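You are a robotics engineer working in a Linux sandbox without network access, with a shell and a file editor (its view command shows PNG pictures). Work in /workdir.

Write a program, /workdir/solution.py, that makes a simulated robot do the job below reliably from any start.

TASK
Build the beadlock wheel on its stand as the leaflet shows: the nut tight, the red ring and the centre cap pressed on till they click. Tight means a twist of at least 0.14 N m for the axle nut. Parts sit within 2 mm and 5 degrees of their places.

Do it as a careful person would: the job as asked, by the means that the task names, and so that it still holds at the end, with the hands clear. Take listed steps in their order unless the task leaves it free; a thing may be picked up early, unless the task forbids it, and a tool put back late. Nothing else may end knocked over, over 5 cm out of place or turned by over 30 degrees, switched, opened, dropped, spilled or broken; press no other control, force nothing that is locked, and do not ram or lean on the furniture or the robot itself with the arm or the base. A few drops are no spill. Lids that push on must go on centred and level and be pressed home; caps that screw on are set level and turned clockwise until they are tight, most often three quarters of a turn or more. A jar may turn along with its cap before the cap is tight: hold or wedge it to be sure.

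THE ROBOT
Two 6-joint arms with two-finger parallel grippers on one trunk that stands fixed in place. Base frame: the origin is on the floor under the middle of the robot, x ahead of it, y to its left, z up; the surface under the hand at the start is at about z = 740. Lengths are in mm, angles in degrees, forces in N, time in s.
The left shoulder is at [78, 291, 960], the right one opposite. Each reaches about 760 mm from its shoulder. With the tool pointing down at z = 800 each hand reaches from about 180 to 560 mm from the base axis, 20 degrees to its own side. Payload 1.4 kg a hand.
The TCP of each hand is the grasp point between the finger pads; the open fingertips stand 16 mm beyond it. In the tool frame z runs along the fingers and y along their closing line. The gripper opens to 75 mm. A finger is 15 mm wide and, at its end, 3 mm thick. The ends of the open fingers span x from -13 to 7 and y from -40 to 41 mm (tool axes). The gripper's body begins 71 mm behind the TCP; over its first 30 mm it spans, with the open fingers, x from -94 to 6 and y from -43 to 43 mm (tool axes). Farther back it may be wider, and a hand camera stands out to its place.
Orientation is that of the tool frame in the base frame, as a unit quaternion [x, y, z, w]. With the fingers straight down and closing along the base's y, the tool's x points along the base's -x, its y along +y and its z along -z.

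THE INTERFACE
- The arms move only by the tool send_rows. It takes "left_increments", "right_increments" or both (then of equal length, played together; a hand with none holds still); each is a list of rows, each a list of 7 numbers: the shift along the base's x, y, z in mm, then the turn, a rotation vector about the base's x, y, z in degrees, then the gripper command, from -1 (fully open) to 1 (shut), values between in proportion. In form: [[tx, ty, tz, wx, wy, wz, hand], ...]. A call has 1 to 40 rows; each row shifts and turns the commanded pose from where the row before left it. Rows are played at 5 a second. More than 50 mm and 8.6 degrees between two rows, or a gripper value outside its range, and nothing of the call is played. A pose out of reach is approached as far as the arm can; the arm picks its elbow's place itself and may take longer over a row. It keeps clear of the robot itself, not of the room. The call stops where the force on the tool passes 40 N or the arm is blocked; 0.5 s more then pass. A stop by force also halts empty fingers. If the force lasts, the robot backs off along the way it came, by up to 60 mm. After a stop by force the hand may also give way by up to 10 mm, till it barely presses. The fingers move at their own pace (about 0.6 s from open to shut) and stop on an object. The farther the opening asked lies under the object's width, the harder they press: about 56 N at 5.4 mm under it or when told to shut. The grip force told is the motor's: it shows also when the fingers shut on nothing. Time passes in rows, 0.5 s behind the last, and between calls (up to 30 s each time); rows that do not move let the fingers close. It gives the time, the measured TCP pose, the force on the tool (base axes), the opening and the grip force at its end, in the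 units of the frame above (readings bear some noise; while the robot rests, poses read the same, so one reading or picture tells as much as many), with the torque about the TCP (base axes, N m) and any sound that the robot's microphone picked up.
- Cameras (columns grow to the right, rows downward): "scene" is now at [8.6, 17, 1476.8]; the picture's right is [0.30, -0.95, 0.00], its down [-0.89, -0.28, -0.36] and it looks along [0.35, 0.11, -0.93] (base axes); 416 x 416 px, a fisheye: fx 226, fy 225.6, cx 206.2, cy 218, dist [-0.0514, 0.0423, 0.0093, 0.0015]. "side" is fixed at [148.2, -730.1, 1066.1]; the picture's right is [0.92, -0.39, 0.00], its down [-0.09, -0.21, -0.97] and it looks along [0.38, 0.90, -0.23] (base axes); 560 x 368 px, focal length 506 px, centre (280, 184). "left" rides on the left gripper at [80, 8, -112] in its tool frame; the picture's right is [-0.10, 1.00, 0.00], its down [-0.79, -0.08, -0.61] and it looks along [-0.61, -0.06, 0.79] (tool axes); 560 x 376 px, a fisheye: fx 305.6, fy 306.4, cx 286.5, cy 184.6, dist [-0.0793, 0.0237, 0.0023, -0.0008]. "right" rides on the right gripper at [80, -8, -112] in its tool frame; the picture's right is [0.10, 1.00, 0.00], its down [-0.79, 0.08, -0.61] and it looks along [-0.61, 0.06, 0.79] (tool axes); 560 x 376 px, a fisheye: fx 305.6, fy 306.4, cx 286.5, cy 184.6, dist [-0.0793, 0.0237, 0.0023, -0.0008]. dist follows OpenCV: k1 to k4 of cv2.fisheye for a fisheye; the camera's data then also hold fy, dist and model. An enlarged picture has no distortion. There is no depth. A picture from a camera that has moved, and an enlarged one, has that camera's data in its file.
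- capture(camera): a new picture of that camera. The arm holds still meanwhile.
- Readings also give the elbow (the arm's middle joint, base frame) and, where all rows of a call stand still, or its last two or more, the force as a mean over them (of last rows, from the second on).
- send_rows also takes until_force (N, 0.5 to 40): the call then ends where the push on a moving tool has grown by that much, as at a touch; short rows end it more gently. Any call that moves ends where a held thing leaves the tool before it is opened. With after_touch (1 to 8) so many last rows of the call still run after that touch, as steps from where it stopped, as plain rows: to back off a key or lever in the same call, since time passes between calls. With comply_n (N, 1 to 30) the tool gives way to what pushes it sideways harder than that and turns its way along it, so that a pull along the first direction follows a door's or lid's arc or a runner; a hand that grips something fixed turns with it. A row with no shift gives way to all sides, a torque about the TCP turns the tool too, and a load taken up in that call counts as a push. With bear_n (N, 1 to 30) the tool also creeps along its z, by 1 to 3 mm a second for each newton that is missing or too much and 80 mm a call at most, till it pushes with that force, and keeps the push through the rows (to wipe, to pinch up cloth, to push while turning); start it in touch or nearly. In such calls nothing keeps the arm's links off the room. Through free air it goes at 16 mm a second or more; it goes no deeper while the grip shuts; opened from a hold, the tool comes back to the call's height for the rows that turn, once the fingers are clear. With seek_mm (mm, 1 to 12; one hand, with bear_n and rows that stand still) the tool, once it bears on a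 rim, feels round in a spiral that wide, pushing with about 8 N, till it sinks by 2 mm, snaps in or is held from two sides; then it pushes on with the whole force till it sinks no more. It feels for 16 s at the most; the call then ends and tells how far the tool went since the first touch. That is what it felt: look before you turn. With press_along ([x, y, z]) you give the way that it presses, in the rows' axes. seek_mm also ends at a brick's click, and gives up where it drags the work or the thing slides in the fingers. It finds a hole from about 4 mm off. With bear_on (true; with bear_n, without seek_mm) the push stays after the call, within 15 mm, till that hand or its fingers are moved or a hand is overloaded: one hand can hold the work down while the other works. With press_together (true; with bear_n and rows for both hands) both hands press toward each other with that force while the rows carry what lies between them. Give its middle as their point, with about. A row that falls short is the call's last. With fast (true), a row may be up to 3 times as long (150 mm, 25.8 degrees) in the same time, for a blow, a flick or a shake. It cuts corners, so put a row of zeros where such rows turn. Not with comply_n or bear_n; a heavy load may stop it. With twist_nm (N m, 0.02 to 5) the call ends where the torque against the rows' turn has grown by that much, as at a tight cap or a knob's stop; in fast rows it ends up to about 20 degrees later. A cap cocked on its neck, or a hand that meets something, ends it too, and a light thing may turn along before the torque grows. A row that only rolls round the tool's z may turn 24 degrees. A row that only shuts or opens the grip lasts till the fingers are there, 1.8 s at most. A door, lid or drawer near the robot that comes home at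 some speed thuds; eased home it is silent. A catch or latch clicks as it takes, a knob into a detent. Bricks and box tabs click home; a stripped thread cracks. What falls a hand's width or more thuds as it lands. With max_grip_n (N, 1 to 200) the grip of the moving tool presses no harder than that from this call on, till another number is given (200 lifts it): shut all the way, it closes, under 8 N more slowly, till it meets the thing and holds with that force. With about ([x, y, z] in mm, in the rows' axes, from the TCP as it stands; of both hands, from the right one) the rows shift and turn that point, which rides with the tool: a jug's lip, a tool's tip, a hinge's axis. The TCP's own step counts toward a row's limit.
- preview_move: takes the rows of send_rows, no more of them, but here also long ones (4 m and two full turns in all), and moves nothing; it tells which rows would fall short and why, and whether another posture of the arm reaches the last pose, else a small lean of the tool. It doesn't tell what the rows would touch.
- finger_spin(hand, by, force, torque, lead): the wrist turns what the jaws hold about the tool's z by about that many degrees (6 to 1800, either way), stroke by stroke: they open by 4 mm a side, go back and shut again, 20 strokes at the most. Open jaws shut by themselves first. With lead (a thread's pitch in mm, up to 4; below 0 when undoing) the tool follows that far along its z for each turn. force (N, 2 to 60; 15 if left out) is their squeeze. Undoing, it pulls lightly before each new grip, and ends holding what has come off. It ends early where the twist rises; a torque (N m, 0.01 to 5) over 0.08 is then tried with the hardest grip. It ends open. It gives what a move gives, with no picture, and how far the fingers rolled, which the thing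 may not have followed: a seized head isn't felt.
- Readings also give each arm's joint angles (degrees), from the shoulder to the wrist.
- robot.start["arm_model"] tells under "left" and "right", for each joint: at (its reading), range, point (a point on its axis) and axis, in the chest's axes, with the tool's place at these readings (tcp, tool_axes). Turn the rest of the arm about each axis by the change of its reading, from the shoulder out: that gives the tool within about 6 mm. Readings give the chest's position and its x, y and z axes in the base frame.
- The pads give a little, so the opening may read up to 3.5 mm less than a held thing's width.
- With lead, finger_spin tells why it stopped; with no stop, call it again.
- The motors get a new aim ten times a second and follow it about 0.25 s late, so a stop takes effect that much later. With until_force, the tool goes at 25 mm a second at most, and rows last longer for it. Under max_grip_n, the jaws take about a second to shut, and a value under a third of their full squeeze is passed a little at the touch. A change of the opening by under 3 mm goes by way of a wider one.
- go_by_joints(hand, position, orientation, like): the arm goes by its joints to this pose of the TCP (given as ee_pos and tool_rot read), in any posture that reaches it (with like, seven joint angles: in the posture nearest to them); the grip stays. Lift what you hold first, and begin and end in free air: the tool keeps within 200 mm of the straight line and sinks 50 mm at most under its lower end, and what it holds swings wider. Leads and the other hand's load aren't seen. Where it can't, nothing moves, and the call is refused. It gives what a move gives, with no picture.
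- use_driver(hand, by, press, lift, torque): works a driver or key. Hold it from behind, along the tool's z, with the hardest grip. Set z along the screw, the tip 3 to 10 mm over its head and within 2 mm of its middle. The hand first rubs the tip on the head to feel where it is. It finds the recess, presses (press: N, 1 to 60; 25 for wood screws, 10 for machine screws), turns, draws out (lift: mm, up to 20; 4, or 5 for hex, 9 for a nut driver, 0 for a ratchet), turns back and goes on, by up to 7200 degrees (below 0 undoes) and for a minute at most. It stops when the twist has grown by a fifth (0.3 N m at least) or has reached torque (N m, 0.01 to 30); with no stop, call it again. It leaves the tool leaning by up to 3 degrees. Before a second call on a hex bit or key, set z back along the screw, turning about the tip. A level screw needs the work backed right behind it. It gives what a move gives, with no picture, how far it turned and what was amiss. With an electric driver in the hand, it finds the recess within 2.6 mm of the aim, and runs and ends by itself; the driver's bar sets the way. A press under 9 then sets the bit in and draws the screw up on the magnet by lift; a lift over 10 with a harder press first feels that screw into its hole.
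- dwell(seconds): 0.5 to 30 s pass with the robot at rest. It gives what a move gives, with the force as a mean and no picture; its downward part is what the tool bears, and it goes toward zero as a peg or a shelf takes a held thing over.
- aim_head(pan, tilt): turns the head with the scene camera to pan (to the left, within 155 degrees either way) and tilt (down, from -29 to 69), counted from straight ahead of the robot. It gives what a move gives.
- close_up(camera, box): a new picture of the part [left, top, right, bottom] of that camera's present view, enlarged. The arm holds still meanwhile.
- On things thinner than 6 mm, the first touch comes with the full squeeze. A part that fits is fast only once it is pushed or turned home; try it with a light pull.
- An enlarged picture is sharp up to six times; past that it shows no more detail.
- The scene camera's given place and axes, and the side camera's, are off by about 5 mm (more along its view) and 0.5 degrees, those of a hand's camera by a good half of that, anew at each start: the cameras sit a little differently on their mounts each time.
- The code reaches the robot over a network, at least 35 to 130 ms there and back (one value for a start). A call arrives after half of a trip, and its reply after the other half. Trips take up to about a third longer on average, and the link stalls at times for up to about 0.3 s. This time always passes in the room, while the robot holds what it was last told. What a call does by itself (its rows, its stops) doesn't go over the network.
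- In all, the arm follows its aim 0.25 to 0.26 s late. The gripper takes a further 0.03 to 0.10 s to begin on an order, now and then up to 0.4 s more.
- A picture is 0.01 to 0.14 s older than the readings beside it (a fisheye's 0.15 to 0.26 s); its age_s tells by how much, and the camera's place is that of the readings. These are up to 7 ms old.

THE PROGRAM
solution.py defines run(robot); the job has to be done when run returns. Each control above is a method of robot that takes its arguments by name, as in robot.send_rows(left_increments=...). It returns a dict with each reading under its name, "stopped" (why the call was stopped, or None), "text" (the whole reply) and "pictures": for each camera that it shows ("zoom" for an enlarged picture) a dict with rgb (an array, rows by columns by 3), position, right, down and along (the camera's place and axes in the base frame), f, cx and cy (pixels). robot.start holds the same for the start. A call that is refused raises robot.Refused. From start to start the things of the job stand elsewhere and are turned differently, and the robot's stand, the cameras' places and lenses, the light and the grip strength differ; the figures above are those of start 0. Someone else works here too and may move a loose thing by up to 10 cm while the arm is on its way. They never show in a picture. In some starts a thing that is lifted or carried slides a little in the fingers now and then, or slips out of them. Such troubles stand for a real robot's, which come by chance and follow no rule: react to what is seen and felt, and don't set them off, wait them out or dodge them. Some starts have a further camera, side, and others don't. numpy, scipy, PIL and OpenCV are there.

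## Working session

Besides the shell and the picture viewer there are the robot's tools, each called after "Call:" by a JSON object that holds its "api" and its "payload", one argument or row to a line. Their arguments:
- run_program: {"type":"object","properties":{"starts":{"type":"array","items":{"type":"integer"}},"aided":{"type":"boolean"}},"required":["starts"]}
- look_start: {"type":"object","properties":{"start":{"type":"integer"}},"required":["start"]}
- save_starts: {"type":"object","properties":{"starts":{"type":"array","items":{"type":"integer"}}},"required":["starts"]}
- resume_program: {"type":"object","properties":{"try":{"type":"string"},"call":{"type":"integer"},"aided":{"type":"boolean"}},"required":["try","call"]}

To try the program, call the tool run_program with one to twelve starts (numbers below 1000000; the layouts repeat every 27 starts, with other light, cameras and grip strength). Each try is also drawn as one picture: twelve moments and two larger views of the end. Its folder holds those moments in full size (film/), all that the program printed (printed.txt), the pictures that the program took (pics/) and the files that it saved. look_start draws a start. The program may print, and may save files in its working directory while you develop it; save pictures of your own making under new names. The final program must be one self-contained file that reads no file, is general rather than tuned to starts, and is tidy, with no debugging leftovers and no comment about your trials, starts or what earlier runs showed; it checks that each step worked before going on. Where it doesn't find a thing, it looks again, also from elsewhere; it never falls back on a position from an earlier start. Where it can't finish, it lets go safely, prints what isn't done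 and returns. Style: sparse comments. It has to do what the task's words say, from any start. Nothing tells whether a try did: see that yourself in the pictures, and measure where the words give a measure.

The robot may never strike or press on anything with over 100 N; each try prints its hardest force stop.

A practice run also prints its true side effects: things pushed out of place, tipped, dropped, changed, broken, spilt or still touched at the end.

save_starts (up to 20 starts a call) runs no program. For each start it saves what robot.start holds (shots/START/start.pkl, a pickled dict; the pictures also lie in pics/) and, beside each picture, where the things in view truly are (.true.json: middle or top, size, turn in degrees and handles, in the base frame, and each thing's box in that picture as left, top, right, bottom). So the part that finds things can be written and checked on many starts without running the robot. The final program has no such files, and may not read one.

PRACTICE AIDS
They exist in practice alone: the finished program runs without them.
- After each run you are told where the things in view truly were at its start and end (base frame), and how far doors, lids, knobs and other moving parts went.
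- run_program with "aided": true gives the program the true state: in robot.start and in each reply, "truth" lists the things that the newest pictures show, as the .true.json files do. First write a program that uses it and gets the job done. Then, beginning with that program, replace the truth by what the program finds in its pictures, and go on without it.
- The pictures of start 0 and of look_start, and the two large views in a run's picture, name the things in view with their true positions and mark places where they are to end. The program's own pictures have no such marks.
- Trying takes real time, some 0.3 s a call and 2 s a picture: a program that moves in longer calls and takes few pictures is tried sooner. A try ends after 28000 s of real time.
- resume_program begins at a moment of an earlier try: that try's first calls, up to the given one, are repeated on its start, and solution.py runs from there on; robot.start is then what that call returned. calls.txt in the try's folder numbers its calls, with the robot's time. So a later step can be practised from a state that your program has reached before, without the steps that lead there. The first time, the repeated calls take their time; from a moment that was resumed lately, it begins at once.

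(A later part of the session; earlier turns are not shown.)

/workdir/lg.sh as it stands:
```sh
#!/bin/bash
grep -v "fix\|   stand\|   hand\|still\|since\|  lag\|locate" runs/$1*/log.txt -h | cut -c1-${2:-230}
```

```bash
cd /workdir && ./lg.sh 042_start143 150; wc -l *.py | tail -50
```

```text
survey -44.75 [ 566.05 -100.64  740.  ] -44.93 0.53
    [ 473.01 -289.14  740.  ] 0.77
    [ 693.63 -147.91  740.  ] 0.66
    [732.97 -35.97 740.  ] 0.58
    [580.16  78.68 740.  ] 0.66
    [ 461.86 -152.75  740.  ] 0.56
    [447.07 -21.42 740.  ] 0.34
    [ 350.86 -145.1   740.  ] 0.8
    [726.96   4.34 740.  ] 0.6
fingers [-1.75  1.69  1.67] 0.9
anchor [ 4.49  9.4   1.82 -1.56  2.37 -0.34] [-13.58   7.29   0.  ] -45.23 0.57
fingers [ 2.7  -0.01 -3.16] 0.9
anchor [ 0.53 -7.21 -0.92  1.7  -0.16 -0.06] [-13.54 -15.13   0.  ] -44.82 0.73
look round [ 566.63 -101.61  740.  ] [ 661.52 -144.12  740.  ] 0.07
look round [537.73 -72.39 740.  ] [446.4  -22.92 740.  ] 0.66
===== hub 0.0 ('sim 44 real 156 cpu 27', {'send_rows': (8, 38), 'aim_head': (1, 1), 'capture': (1, 3), 'close_up': (18, 51)})
plan inf None [None None]
MISHAP Trouble('neither arm can take the hub')
RECOVER [726.96   4.34 740.  ] 74.7
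plan inf None [None None]
MISHAP Trouble('neither arm can take the hub')
RECOVER [726.96   4.34 740.  ] 74.7
plan inf None [None None]
MISHAP Trouble('neither arm can take the hub')
RECOVER [726.96   4.34 740.  ] 74.7
plan inf None [None None]
MISHAP Trouble('neither arm can take the hub')
RECOVER [726.96   4.34 740.  ] 74.7
plan inf None [None None]
MISHAP Trouble('neither arm can take the hub')
RECOVER [726.96   4.34 740.  ] 74.7
plan inf None [None None]
MISHAP Trouble('neither arm can take the hub')
RECOVER [726.96   4.34 740.  ] 74.7
plan inf None [None None]
MISHAP Trouble('neither arm can take the hub')
RECOVER [726.96   4.34 740.  ] 74.7
plan inf None [None None]
MISHAP Trouble('neither arm can take the hub')
===== ('sim 112 real 290 cpu 74', {'send_rows': (24, 101), 'aim_head': (1, 1), 'capture': (1, 3), 'close_up': (18, 51)})
   583 job.py
     9 lay.py
    18 lay2.py
   118 mock.py
   265 model.py
    13 mont.py
    42 parts.py
   184 plan.py
    16 resume.py
    59 sight.py
  1910 solution.py
    14 t1.py
    33 t10.py
    17 t11.py
    15 t12.py
    31 t13.py
    21 t14.py
    18 t15.py
     8 t16.py
    16 t17.py
    13 t18.py
    10 t19.py
    13 t2.py
     7 t20.py
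    13 t21.py
    20 t22.py
    16 t23.py
     9 t24.py
     7 t25.py
    11 t26.py
     8 t27.py
    18 t28.py
    43 t3.py
    10 t30.py
    24 t31.py
     6 t32.py
     8 t33.py
     3 t34.py
     9 t35.py
    12 t36.py
    12 t37.py
    15 t38.py
    17 t4.py
    20 t5.py
    40 t6.py
    28 t7.py
    16 t8.py
    21 t9.py
    48 util.py
  5235 total
```

```bash
cd /workdir && cat base.py grid.py parts.py sight.py
```

```text
import contextlib
import copy
import itertools

import numpy as np
import cv2
from scipy.spatial.transform import Rotation as Rot

UP = np.array([0.0, 0.0, 1.0])
TABLE = 740.0


def unit(v):
    return np.asarray(v, float) / np.linalg.norm(v)


def turn(vec_deg):
    return cv2.Rodrigues(np.radians(np.asarray(vec_deg, float)))[0]


def turn_of(matrix):
    return Rot.from_matrix(matrix).as_rotvec(degrees=True)


def tool_axes(heading, lean):
    """Fingers down, leaning out by `lean` toward `heading`, closing across it."""
    return turn([0, 0, heading]) @ turn([0, -lean, 0]) @ np.diag([-1.0, 1.0, -1.0])


class Pose:
    def __init__(self, p, R=None):
        self.p = np.array(p, float)
        self.R = np.eye(3) if R is None else np.array(R, float)

    def __matmul__(self, other):
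        return Pose(self.p + self.R @ other.p, self.R @ other.R)

    def inv(self):
        return Pose(-self.R.T @ self.p, self.R.T)

    def at(self, pts):
        return np.asarray(pts, float) @ self.R.T + self.p

    def local(self, pts):
        return (np.asarray(pts, float) - self.p) @ self.R

    def shifted(self, d):
        return Pose(self.p + d, self.R)

    def turned(self, vec_deg, about):
        S = turn(vec_deg)
        return Pose(about + S @ (self.p - about), S @ self.R)

    def to(self, other):
        """The shift and the turn that lead to another pose."""
        return np.r_[other.p - self.p, turn_of(other.R @ self.R.T)]

    def plus(self, step):
        return Pose(self.p + step[:3], turn(step[3:]) @ self.R)

    @property
    def tilt(self):
        return np.degrees(np.arccos(np.clip(self.R[2, 2], -1, 1)))

    @property
    def yaw(self):
        return np.degrees(np.arctan2(self.R[1, 0] - self.R[0, 1], self.R[0, 0] + self.R[1, 1]))


class Cam:
    def __init__(self, pic):
        self.rgb = pic.get("rgb")
        self.p = np.array(pic["position"], float)
        u, _, vt = np.linalg.svd(np.array([pic["right"], pic["down"], pic["along"]], float).T)
        self.R = u @ vt
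        self.f = np.array([pic["f"], pic.get("fy", pic["f"])], float)
        self.c = np.array([pic["cx"], pic["cy"]], float)
        self.k = np.array(pic["dist"], float) if pic.get("model") == "fisheye" else None

    def pixels(self, pts):
        v = (np.asarray(pts, float) - self.p) @ self.R
        if self.k is None:
            return v[..., :2] / v[..., 2:] * self.f + self.c
        r = np.hypot(v[..., 0], v[..., 1]) + 1e-9
        t = np.arctan2(r, v[..., 2])
        t = t * (1 + sum(k * t ** (2 * i + 2) for i, k in enumerate(self.k)))
        return v[..., :2] * (t / r)[..., None] * self.f + self.c

    def rays(self, uv):
        m = (np.asarray(uv, float) - self.c) / self.f
        if self.k is None:
            v = np.concatenate([m, np.ones_like(m[..., :1])], -1)
        else:
            ts = np.linspace(0, 1.4, 300)
            r = np.linalg.norm(m, axis=-1, keepdims=True) + 1e-9
            t = np.interp(r, ts * (1 + sum(k * ts ** (2 * i + 2) for i, k in enumerate(self.k))), ts)
            v = np.concatenate([m / r * np.sin(t), np.cos(t)], -1)
        return v / np.linalg.norm(v, axis=-1, keepdims=True) @ self.R.T

    def on_plane(self, uv, z):
        d = self.rays(uv)
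        return self.p + d * ((z - self.p[2]) / np.minimum(d[..., 2:], -1e-3))

    def placed(self, pose):
        other = copy.copy(self)
        other.p, other.R = pose.p, pose.R
        return other

    @property
    def pose(self):
        return Pose(self.p, self.R)


class Kinematics:
    def __init__(self, model, chest):
        keep = [0, 1, 3, 4, 5, 6]
        self.q0 = np.array(model["at"], float)[keep]
        self.lim = np.array(model["range"], float)[keep]
        self.lim[2, 0] = 16
        self.pts = np.array(model["point"], float)[keep] + chest
        self.axes = np.array([unit(a) for a in np.array(model["axis"], float)[keep]])
        self.tcp = np.array(model["tcp"], float) + chest
        u, _, vt = np.linalg.svd(np.array(model["tool_axes"], float).T)
        self.R0 = u @ vt

    def forward(self, q):
        """The tool's pose, and a point and the direction of each joint's axis."""
        R, t = np.eye(3), np.zeros(3)
        pts, axes = [], []
        for a, p, d in zip(self.axes, self.pts, np.radians(q - self.q0)):
            pts.append(R @ p + t)
            axes.append(R @ a)
            S = cv2.Rodrigues(a * d)[0]
            t = R @ (p - S @ p) + t
            R = R @ S
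        return Pose(R @ self.tcp + t, R @ self.R0), np.array(pts), np.array(axes)

    def inverse(self, goal, q):
        q, last = np.array(q, float), np.inf
        for i in range(50):
            now, pts, axes = self.forward(q)
            e = np.r_[goal.p - now.p, 200 * cv2.Rodrigues(goal.R @ now.R.T)[0].ravel()]
            miss = np.linalg.norm(e)
            if miss < 0.02:
                return q
            if i > 8 and miss > 0.98 * last:
                break
            last = miss
            J = np.c_[np.cross(axes, now.p - pts), 200 * axes].T
            dq = np.degrees(np.linalg.solve(J.T @ J + 30 * np.eye(6), J.T @ e))
            q = np.clip(q + dq * min(1, 30 / np.abs(dq).max()), *self.lim.T)
        return None


PITCH = 20.0


def ridge_points(cam, sigma=1.0):
    """Sub-pixel points of thin pale lines on a greyish ground: their rays and the normals of their planes of sight."""
    rgb = cam.rgb.astype(np.float32)
    g = cv2.GaussianBlur(np.log(rgb.mean(2) + 12), (0, 0), sigma)
    gy, gx = np.gradient(g)
    gxy, gxx = np.gradient(gx)
    gyy = np.gradient(gy, axis=0)
    half = np.hypot((gxx - gyy) / 2, gxy)
    low, high = (gxx + gyy) / 2 - half, (gxx + gyy) / 2 + half
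    soft = cv2.GaussianBlur(g, (0, 0), 1.5)
    sy, sx = np.gradient(soft)
    sxy, sxx = np.gradient(sx)
    syy = np.gradient(sy, axis=0)
    a, b = cv2.GaussianBlur((sxx - syy) * half, (0, 0), 2), cv2.GaussianBlur(2 * sxy * half, (0, 0), 2)
    ang = 0.5 * np.arctan2(b, a) + np.pi / 2
    nx, ny = np.cos(ang), np.sin(ang)
    t = -(gx * nx + gy * ny) / np.minimum(low, -1e-6)
    ground = cv2.medianBlur(cam.rgb, 9).astype(np.float32) + 1
    spread = cv2.morphologyEx(np.log(ground.mean(2) + 12), cv2.MORPH_GRADIENT, np.ones((9, 9), np.uint8))
    ok = (np.abs(t) < 0.55) & (low < -0.0035) & (np.abs(high) < -0.6 * low) & (spread < 0.3)
    ok &= (ground[..., 2] > 0.85 * ground[..., 0]) & (ground[..., 2] < 1.6 * ground[..., 0]) & (ground.mean(2) > 22)
    ok[:4] = ok[-4:] = ok[:, :4] = ok[:, -4:] = False
    _, labels, stats, _ = cv2.connectedComponentsWithStats(ok.astype(np.uint8))
    ok &= (np.maximum(stats[:, 2], stats[:, 3]) >= 7)[labels]
    v, u = np.nonzero(ok)
    uv = np.c_[u + t[ok] * nx[ok], v + t[ok] * ny[ok]]
    along = np.c_[-ny[ok], nx[ok]]
    rays = cam.rays(uv) @ cam.R
    normals = np.cross(rays, cam.rays(uv + along) @ cam.R)
    return rays, normals / np.linalg.norm(normals, axis=1, keepdims=True), uv


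def grid_pose(cam, mat, covered, loose=8.0):
    """The camera's pose by the mat's grid, good up to whole squares, and its covariance."""
    rays, normals, uv = ridge_points(cam)
    p, R = mat.local(cam.p), mat.R.T @ cam.R
    keep = ((rays @ R.T)[:, 2] < -0.2) & ~covered[uv[:, 1].astype(int), uv[:, 0].astype(int)]
    rays, normals = rays[keep], normals[keep]
    if len(rays) < 200:
        return None
    for width in np.radians([loose, loose, 6, 5, 4, 3, 3, 2.5, 2.5, 2, 2, 2]):
        n, d = normals @ R.T, rays @ R.T
        off = np.abs(n[:, :2]) / np.sqrt(1 - d[:, :2] ** 2 + 1e-6)
        axis = off.argmin(1)
        w = np.exp(-0.5 * (off.min(1) / width) ** 2)
        e = np.eye(3)[axis]
        J = np.cross(n, e)
        step = np.linalg.solve((J.T * w) @ J + 2 * np.eye(3), -(J.T * w) @ (n * e).sum(1))
        R = turn(np.degrees(step)) @ R
    keep = off.min(1) < np.radians(9)
    rays, across = rays[keep], 1 - axis[keep]
    idx = np.arange(len(rays))
    if min((across == 0).sum(), (across == 1).sum()) < 60:
        return None
    best = (-1,)
    pick = idx[:: max(1, len(idx) // 1200)]
    heights = p[2] + np.arange(-16, 16.1, 0.8)
    for tilt in itertools.product((-1.2, -0.6, 0, 0.6, 1.2), (-1.2, -0.6, 0, 0.6, 1.2), (-0.6, 0, 0.6)):
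        d = rays[pick] @ (turn(tilt) @ R).T
        s = d[np.arange(len(pick)), across[pick]] / -d[:, 2]
        waves = np.exp(2j * np.pi / PITCH * np.outer(heights, s).astype(np.float32))
        sums = np.stack([waves[:, across[pick] == k].sum(1) for k in (0, 1)], 1)
        i = np.abs(sums).sum(1).argmax()
        if np.abs(sums[i]).sum() > best[0]:
            best = (np.abs(sums[i]).sum(), tilt, heights[i], -np.angle(sums[i]) / (2 * np.pi) * PITCH)
    R = turn(best[1]) @ R
    p = np.r_[p[:2] + (best[3] - p[:2] + PITCH / 2) % PITCH - PITCH / 2, best[2]]
    e = np.eye(3)[across]
    for width in (5, 4, 3, 2, 1.5, 1.2, 1, 0.8, 0.7, 0.6, 0.6):
        d = rays @ R.T
        reach = p[2] / -d[:, 2]
        s = p[across] + reach * d[idx, across]
        res = (s + PITCH / 2) % PITCH - PITCH / 2
        slope = e - np.outer(d[idx, across] / d[:, 2], UP)
        size = reach * np.linalg.norm(slope, axis=1) / cam.f[0]
        J = np.c_[slope, np.cross(d, slope) * reach[:, None]] / size[:, None]
        res = res / size
        w = np.exp(-0.5 * (res / width) ** 2) * (size < 2.5)
        H = (J.T * w) @ J + 1e-3 * np.eye(6)
        step = np.linalg.solve(H, -(J.T * w) @ res)
        p, R = p + step[:3], turn(np.degrees(step[3:])) @ R
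    good = (np.abs(res) < 0.8) & (size < 2.5)
    if good.sum() < max(150, 0.45 * (size < 2.5).sum()):
        return None
    p[:2] -= np.round((p - mat.local(cam.p))[:2] / PITCH) * PITCH
    axes = np.kron(np.diag([1, np.degrees(1)]), mat.R)
    return mat @ Pose(p, R), 4 * axes @ np.linalg.inv(H) @ axes.T


def upright_edges(flats, z0, z1):
    return np.vstack([segment(c, c + [0, 0, z1 - z0]) for c in hex_corners(flats, z0)])


def plate_edges(x, y, z):
    return np.vstack([segment([s * x, 6 - y, z], [s * x, y - 6, z], 3) for s in (-1, 1)]
                     + [segment([6 - x, s * y, z], [x - 6, s * y, z], 3) for s in (-1, 1)])


HUB = Shape([(3.3, 0), (11, 0), (11, 2.5), (7, 2.5), (7, 35.5), (3.3, 35.5)],
            [(11.1, 0.1), (10.8, 2.3), (3.5, 35.5)], [((11, 0), (11, 2.3))],
            np.vstack([hexagon(13.5, 35.3), hexagon(14, 2.7), upright_edges(14, 3, 35)]), sixfold=True, hex_above=2.5)
BACK = Shape([(7.5, 0), (28, 0), (28, 4), (25.6, 4), (25.6, 9), (23.9, 11), (21.9, 11), (21.9, 13.5), (20.4, 15), (7.5, 15)],
             [(28, 0.3), (28, 3.8), (25.6, 9), (23.9, 11), (21.9, 13.5), (20.4, 15)], [((28, 0), (28, 4))],
             np.vstack([hexagon(14.4, 15), six_holes(14, 3.5, 15, 30)]), sixfold=True)
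TYRE = Shape([(25.8, 3), (38, 0), (49, 5), (53, 14), (53, 30), (49, 39), (38, 44), (25.8, 41)], [(25.8, 41), (25.8, 3)])
BRASS = Shape([(22.2, 0), (25.35, 0), (25.35, 26), (22.2, 26)],
              [(25.3, 0.7), (25.3, 25.1), (22.2, 25.1), (22.2, 0.7)], [((25.35, 0.7), (25.35, 25))])
FRONT = Shape([(7.5, 0), (20.4, 0), (21.9, 1.5), (21.9, 12), (25.6, 14), (25.6, 17), (28, 17), (28, 21), (21.7, 21), (21.7, 23.9),
               (20.6, 25), (19.4, 25), (18.3, 18), (7.5, 18)],
              [(21.9, 1.5), (25.6, 14), (28, 17.3), (27.8, 20.4), (21.7, 23.9), (19.4, 25), (18.3, 18)], [((21.9, 1.5), (21.9, 11))],
              np.vstack([hexagon(14.4, 18), six_holes(14, 3.5, 18, 30)]), sixfold=True)
NUT = Shape([(3, 0), (10, 0), (10, 11.2), (9.2, 12), (6, 12), (6, 15.9), (4.9, 17), (3, 17)],
            [(9.8, 0.6), (9.6, 11.6), (6, 15.9), (3.4, 17)], [((9.9, 0.6), (9.9, 11.2)), ((6, 12), (6, 15.9))])
RING = Shape([(22.3, 0), (29, 0), (29, 6.2), (28.2, 7), (23.1, 7), (22.3, 6.2)],
             [(29, 0.8), (29, 6.2), (22.3, 6.2), (22.3, 0.8)], [((29, 0.8), (29, 6.2))])
CAP = Shape([(0, 0), (9.5, 0), (9.5, 8.7), (7.4, 11), (0, 11)], [(9.5, 0.3), (9.5, 8.7), (7.4, 11)], [((9.5, 0.3), (9.5, 8.7))])
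AXLE = Shape([(0, 12), (9, 12), (9, 24.5), (3, 25), (3, 71.6), (1.7, 73), (0, 73)],
             [(9, 12.5), (8.8, 24.5), (1.8, 72.8)], [((9, 13), (9, 24.3)), ((3, 25), (3, 71.5))])
STAND = Shape(AXLE.section, AXLE.rings, AXLE.walls, np.vstack([plate_edges(52.95, 59.8, 12), plate_edges(54.4, 61.35, 11.45)]))

FINGER_OUTLINE = np.array([(8.6, 6.2, -16.4), (8.3, 5.7, -13.3), (5.55, 2.8, 14.5), (5.4, 1.9, 15.8), (5.55, 0, 14.5),
                           (-3.2, 0, 15), (-6.7, 0, 13.3), (-17.7, 0, 0.8)])
FINGER = np.array([(15.5, -6, 5.5, 2.5), (13, -8, 5.6, 3), (1, -17.7, 7, 4.5), (-14, -28, 8.4, 6), (-28, -36, 9.7, 12),
                   (-42, -44, 11.5, 18), (-50, -55, 12, 22), (-71, -94, 12, 22)])  # z, x from, x to, thickness

NAMES = {HUB: "hub", BACK: "back rim half", TYRE: "tyre", BRASS: "brass ring", FRONT: "front rim half",
         NUT: "nut", RING: "red ring", CAP: "cap"}
SKINS = {HUB: [(5.2, 35.5), (2, 26), (2, 15)], BACK: [(9.5, 15), (19, 15)], TYRE: [(33, 43), (44, 42)], BRASS: [(23.8, 26)],
         FRONT: [(25, 21), (9.5, 18)], NUT: [(8, 12), (7, 8)], RING: [(23.8, 7), (27.6, 7)], CAP: [(4, 11)], STAND: [(30, 12), (45, 12)]}


def has_colour(pic, shape, pose):
    own = pic.colour(pose.at(np.vstack([circle(r, z, gap=6)[:, :3] for r, z in SKINS[shape]])))
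    ground = pic.colour(pose.at(circle(90 if shape is STAND else max(shape.radius + 12, 32), 0, gap=6)[:, :3]))
    if own is None or ground is None:
        return False
    red, blue, bright = own[0] - own[1], own[2] - own[1], own.mean() - ground.mean()
    plain = abs(red) < 0.25 and abs(blue) < 0.25
    return {STAND: blue - red > 0.1 and bright < -0.1, NUT: red < -0.35 and blue > 0.3, RING: red > 0.7,
            BRASS: blue < -0.45 and 0 < red < 0.55, HUB: plain and bright > -0.7, FRONT: plain and bright > -0.6
            }.get(shape, plain and bright < -0.3)


def grid_heading(pics):
    """The way that the mat's lines run, up to quarter turns."""
    places, along = [], []
    for pic in pics:
        _, normals, uv = ridge_points(pic)
        places.append(pic.on_plane(uv, TABLE))
        along.append(np.cross(normals @ pic.R.T, UP))
    places, along = np.vstack(places), np.vstack(along)
    along /= np.linalg.norm(along, axis=1, keepdims=True)

    def order(heading):
        return np.prod([abs(np.exp(2j * np.pi / PITCH * places[np.abs(along @ e) < 0.25] @ e).sum())
                        for e in turn([0, 0, heading]).T[:2]])

    return max(np.arange(-50, 40, 0.25), key=order)


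def search(pics, shape, centre, reach, room=None, yaws=(0,)):
    """The best match for an upright part within `reach` of `centre`, where the room has space for it: pose and score."""
    peaks = []
    for pic, yaw in itertools.product(pics, yaws):
        stride = 0.13 * np.linalg.norm(centre - pic.p)
        steps = np.arange(-np.round(reach / stride), np.round(reach / stride) + 1) * stride
        for dx, dy in itertools.product(steps, steps):
            pose = Pose([centre[0] + dx, centre[1] + dy, TABLE], turn([0, 0, yaw]))
            middle = pose.at([0, 0, min(shape.height / 2, 15)])
            depth = (middle - pic.p) @ pic.R[:, 2]
            if np.hypot(dx, dy) > reach + stride / 2 or depth < 60 or not pic.within(pic.pixels(middle), 12):
                continue
            _, uv, normal = pic.visible(shape, pose, marks=shape in (STAND, HUB))
            if len(uv) < 40:
                continue
            for shift, merit in pic.slides(uv, normal, 0.8 * stride * pic.f[0] / depth, 3):
                trial = pose.shifted(pic.on_plane(pic.pixels(middle) + shift, middle[2]) - middle)
                if np.linalg.norm((trial.p - centre)[:2]) < reach and (room is None or room.may_hold(shape, trial.p)):
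                    peaks.append((merit, pic, trial))
    peaks = [(merit * (1 + has_colour(pic, shape, trial)), pic, trial)
             for merit, pic, trial in sorted(peaks, key=lambda peak: -peak[0])[:80] if pic.shows(shape, trial)]
    best, tried = (None, 0.0), []
    for _, pic, trial in sorted(peaks, key=lambda peak: -peak[0]):
        if len(tried) < (8 if shape is HUB else 5) and not any(pic is a and np.linalg.norm(b.to(trial)) < 6 for a, b in tried):
            tried.append((pic, trial))
            pose, score = find_upright(pic, shape, trial, 6, count=2)
            best = max(best, (pose, score - 0.2 * (not has_colour(pic, shape, pose))), key=lambda fit: fit[1])
    return best
```

```bash
cd /workdir && cat bench.py
```

```text
class Eyes:
    """Finds things with the hand cameras, which are placed in the room by the mat's grid."""

    def __init__(self, robot, room):
        self.robot, self.room = robot, room
        self.mat, self.anchored = None, []

    def survey(self, pan):
        """Finds the stand and as many parts as it can with the head camera."""
        room, pics = self.room, []
        self.robot.aim_head(pan=pan, tilt=58)
        head = Cam(self.robot.capture(camera="scene")["pictures"]["scene"])
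        for x, y in itertools.product((300, 600), (-290, -40, 210, 480)):
            u, v = (int(c) for c in np.clip(head.pixels([x, y, TABLE]), 50, len(head.rgb) - 50))
            pics.append(Picture(self.robot.close_up(camera="scene", box=[u - 50, v - 50, u + 50, v + 50])["pictures"]["zoom"]))
        heading = grid_heading(pics)
        stand, score = search(pics, STAND, np.array([450, 80, TABLE]), 480, yaws=(heading, heading + 90))
        note("survey", heading, stand and stand.p, stand and stand.yaw, score)
        if score < 0.3:
            return False
        room.layout = room.stand = self.mat = stand @ Pose([0, 0, 0], turn([0, 0, 180 * (stand.R[0, 0] < 0)]))
        for shape in (RING, NUT, TYRE, BACK, FRONT, BRASS, CAP, HUB):
            pose, score = search(pics, shape, stand.p, 330, room)
            note("   ", pose and pose.p, score)
            if score > (0.3 if shape is HUB else 0.38):
                room.places[shape] = pose
        return True

    def snap(self, arm, point, size):
        """An enlarged hand picture, about `size` mm wide at a point."""
        cam = arm.lens.placed(arm.tool @ arm.mount)
        h, w = cam.rgb.shape[:2]
        half = int(np.clip(size / 2 * cam.f[0] / np.linalg.norm(point - cam.p), 47, h / 2 - 1))
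        u, v = (int(c) for c in np.clip(cam.pixels(point), half, [w - half, h - half]))
        pic = Picture(self.robot.close_up(camera=arm.side, box=[u - half, v - half, u + half, v + half])["pictures"]["zoom"])
        pic.mount = arm.mount @ (arm.told @ arm.nominal).inv() @ pic.pose
        pic.mark_fingers(pic.mount, arm.gap)
        dump(pic, arm, self)
        return pic.placed(arm.tool @ pic.mount)

    def fit_fingers(self, arm):
        """Finds how the camera sits on the hand by the outline of the open fingers."""
        pic = self.snap(arm, arm.tool.p, 150)
        pic, pic.hand = pic.placed(pic.mount), None
        lines = [(FINGER_OUTLINE + [0, arm.gap / 2, 0]) * [1, side, 1] for side in (-1, 1)]
        fingers = Shape([(0, 0), (1, 0), (1, 1)], [], marks=np.vstack([segment(a, b, 0.5) for c in lines for a, b in zip(c, c[1:])]))
        _, uv, normal = pic.visible(fingers, Pose([0, 0, 0]))
        px = pic.f[0] / 150
        fits = [refine(pic, fingers, Pose(pic.R @ np.r_[shift / px, 0]), [4, 4, 4, 0.2, 0.2, 0.2], widths=COARSE_TO_FINE)
                for shift, _ in pic.slides(uv, normal, 9 * px)]
        pose, score = max(fits, key=lambda fit: fit[1])
        note("fingers", pose.p, score)
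        if score > 0.55:
            arm.mount = arm.mount.shifted(-pose.p)
        return score > 0.55

    def covered(self, pic, arm):
        """The pixels where known things hide the mat."""
        room, mask = self.room, pic.hand[2].copy()
        hulls = [room.stand.at(list(itertools.product((-59, 59), (-66, 66), (0, 13))))]
        bodies = [*room.places.items(), *room.stacked(), *[(shape, arm.tool @ pose) for shape, pose in arm.holding]]
        hulls += [pose.at(np.vstack([circle(shape.radius + 3, z, gap=20)[:, :3] for z in (0, shape.height)])) for shape, pose in bodies]
        for pts in hulls:
            if ((pts - pic.p) @ pic.R[:, 2]).min() > 10:
                cv2.fillConvexPoly(mask, cv2.convexHull(pic.pixels(pts).round().astype(np.int32)), 1)
        return mask > 0

    def wide_views(self, arm):
        """Wide hand pictures: the middle of the view, then its sides, first the one toward the stand."""
        cam = arm.lens.placed(arm.tool @ arm.mount)
        middle, *sides = cam.p + 200 * cam.rays([(286, 130), (170, 130), (400, 130)])
        yield self.snap(arm, middle, 400)
        for point in sorted(sides, key=lambda point: np.linalg.norm(point - self.room.stand.p)):
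            yield self.snap(arm, point, 150)

    def by_grid(self, pic, arm):
        found = grid_pose(pic, self.mat, self.covered(pic, arm))
        if found is None or np.trace(found[1][:3, :3]) > 2.0 ** 2:
            return None
        return found[0], found[1] + np.diag([0.1, 0.1, 0.1, 0.03, 0.03, 0.03]) ** 2

    def anchor(self, arm):
        """Ties an arm to the mat's squares by the stand."""
        room = self.room
        arm.cal.come_to(arm.q)
        for wide in self.wide_views(arm):
            found = self.by_grid(wide, arm)
            if not found:
                continue
            seen, noise = found
            close = self.snap(arm, room.stand.at([0, 0, 25]), 230)
            close = close.placed(seen @ wide.pose.inv() @ close.pose)
            stand, score = find_upright(close, room.stack(), room.stand, 45, count=5)
            note("anchor", wide.pose.to(seen), stand.p - room.stand.p, stand.yaw, score)
            if score < 0.35:
                continue
            shift = (room.stand.p - stand.p) * [1, 1, 0]
            if self.anchored:
                shift = self.mat.R @ (np.round(shift @ self.mat.R / PITCH) * PITCH)
            else:
                self.mat = self.mat.shifted(shift)
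            if arm.cal.learn(arm.q, wide.mount, seen.shifted(shift), noise):
                room.stand = stand.shifted(shift)
                self.anchored.append(arm)
                return True
        return False

    def learn_from(self, pic, arm):
        found = self.by_grid(pic, arm)
        if not found:
            return False
        seen, noise = found
        weight = np.linalg.inv(arm.cal.spread(arm.q, seen.p) + noise)
        options = [seen.shifted(self.mat.R @ [i * PITCH, j * PITCH, 0]) for i in (-1, 0, 1) for j in (-1, 0, 1)]
        seen = min(options, key=lambda pose: pic.pose.to(pose) @ weight @ pic.pose.to(pose))
        note("   fix", pic.pose.to(seen), round(pic.pose.to(seen) @ weight @ pic.pose.to(seen)), np.sqrt(np.diag(noise)[:3]))
        return arm.cal.learn(arm.q, pic.mount, seen, noise)

    def fix(self, arm):
        """Finds where the hand truly is."""
        arm.cal.come_to(arm.q)
        for pic in self.wide_views(arm):
            self.learn_from(pic, arm)
            if arm.cal.spread(arm.q, arm.tool.p)[2, 2] < 0.4 ** 2:
                return
        note("WEAK FIX", arm.cal.spread(arm.q, arm.tool.p)[2, 2] ** .5)

    def locate(self, arm, shape, pose, reach):
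        """The pose of an upright part on the table near where it is thought to be, or None."""
        pic = self.snap(arm, pose.at([0, 0, shape.height / 2]), 2 * (shape.radius + reach) + 16)
        others = [(other, at) for other, at in self.room.places.items() if other is not shape] + self.room.stacked()
        pose, score = find_upright(pic, shape, pose, reach, others)
        note("   locate", pose.p, pose.yaw, score, has_colour(pic, shape, pose))
        show("locate", pic, [(shape, pose)], others)
        return pose if score > 0.3 else None

    def sees(self, arm, point):
        cam = arm.lens.placed(arm.tool @ arm.mount)
        u, v = cam.pixels(point)
        return 70 < u < 490 and 15 < v < 200 and np.linalg.norm(point - cam.p) < 1.9 * (cam.p[2] - TABLE)

    def look_round(self, arm, shape, point):
        """Searches the table round a point for a part."""
        pic = self.snap(arm, point, 190 + 2 * shape.radius)
        pose, score = search([pic], shape, point, 105, self.room)
        note("look round", point, None if pose is None else pose.p, score)
        return self.locate(arm, shape, pose, 8) if score > 0.3 else None

    def in_grip(self, arm, shape, pose):
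        """Measures how a part that still stands on its ground lies between the shut fingers."""
        self.fix(arm)
        pic = self.snap(arm, pose.at([0, 0, shape.height / 2]), 2 * min(shape.radius, 40) + 50)
        across = arm.tool.R[:, 1]
        if shape is not TYRE:
            pose = pose.shifted(across * (across @ (arm.tool.p - pose.at([0, 0, shape.height / 2]))))
        seen, score = fit_near(pic, shape, [pose], pose, [2, 2, 0.02, 1, 1, 5] if shape is not TYRE else [3, 3, 2, 5, 5, 0], (), 4)
        note("   grip", pose.to(seen), score)
        show("grip", pic, [(shape, seen)])
        arm.taken = arm.tool.inv() @ (seen if score > 0.3 else pose)
        arm.holding = [(shape, arm.taken)]

    def in_hand(self, pic, arm, others=(), settled=True):
        """Brings the pose of the held part in the tool's frame up to date. Gives the fit's score."""
        (shape, held), tool = arm.holding[0], pic.pose @ pic.mount.inv()
        pose, pinch = tool @ held, tool.at([0, 0, 9])
        best = fit_near(pic, shape, [pose], pose, [0.6, 0.4, 0.5, 0.8, 1.2, 1], others, 2, tool.R)
        if shape is TYRE:
            turns = [(a, b, 0) for a in range(-40, 41, 8) for b in (-8, 0, 8)] if not settled else [(4, 0, 0), (-4, 0, 0)]
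        else:
            turns = [(0, b, 0) for b in ((-20, -10, 10, 20) if not settled else (-7, 7))]
        guesses = [pose] + [pose.turned(tool.R @ a, pinch) for a in turns]
        loose = fit_near(pic, shape, guesses, None, [4, 3, 4, 6, 6, 6] if shape is TYRE else [1, 1, 1, 2, 6, 6], others, 8, tool.R)
        note("   hand", held.to(tool.inv() @ best[0]), best[1], held.to(tool.inv() @ loose[0]), loose[1])
        turned = np.linalg.norm(best[0].to(loose[0])[3:])
        pose, score = loose if loose[1] > best[1] + 0.05 + min(0.015 * turned, 0.15) else best
        if shape is not TYRE:
            # One picture tells little of depth, so the gripped spot is taken to slide straight down only.
            first = tool @ arm.taken
            spot = [0, 0, np.clip(first.local(pinch)[2], 0, shape.height)]
            ray = pose.at(spot) - pic.p
            pose = pose.shifted(ray * ((first.at(spot) - pose.at(spot))[:2] @ ray[:2]) / (ray[:2] @ ray[:2]))
            note("      since grip", first.to(pose))
        show("held", pic, [(shape, pose)], others)
        if score > 0.25:
            arm.holding = [(shape, tool.inv() @ pose)]
        return score

    def felt_at(self, arm, higher):
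        """Moves the held part's pose along the line of sight, where touch shows it to be higher than it seemed."""
        shape, held = arm.holding[0]
        ray = held.p - arm.mount.p
        shift = ray * higher / (arm.tool.R @ ray)[2]
        arm.taken, arm.holding = arm.taken.shifted(shift), [(shape, held.shifted(shift))]
        note("felt", shift)

    def at_stand(self, arm):
        """One look at the stand and at what the hand holds over it: the stand's pose as this arm sees it, or None."""
        room = self.room
        pic = self.snap(arm, room.stand.at([0, 0, 45]), 175)
        arm.cal.come_to(arm.q)
        sure = self.learn_from(pic, arm)
        pic = pic.placed(arm.tool @ pic.mount)
        if arm.holding:
            self.in_hand(pic, arm, room.stacked())
        others = [(shape, arm.tool @ pose) for shape, pose in arm.holding]
        stack = room.stack()
        stand, score = fit_near(pic, stack, [room.stand], room.stand, [3, 3, 0.2, 0.05, 0.05, 1] if sure else [3, 3, 1, 0.2, 0.2, 1], others, 8)
        if sure:
            still = refine(pic, stack, room.stand, [0.2, 0.2, 0.1, 0.02, 0.02, 0.1], others, widths=COARSE_TO_FINE[2:])
            note("   still", room.stand.to(still[0]), still[1], room.stand.to(stand), score)
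            if score < max(still[1] + 0.08, 0.35):
                stand, score = still
            else:
                room.stand = stand
        note("   stand", room.stand.to(stand), score, sure)
        show("stand", pic, [(stack, stand)], others)
        return stand if score > 0.25 else None

    def find_stand(self, arm):
        """Searches for the stand round its last place."""
        room = self.room
        self.fix(arm)
        pic = self.snap(arm, room.stand.p, 400)
        stack = room.stack()
        stand, score = max((find_upright(pic, stack, room.stand.turned([0, 0, yaw], room.stand.p), 115, room.places.items())
                            for yaw in range(-60, 61, 12)), key=lambda fit: fit[1])
        note("find stand", room.stand.to(stand), score)
        if score > 0.3:
            room.stand = stand
```

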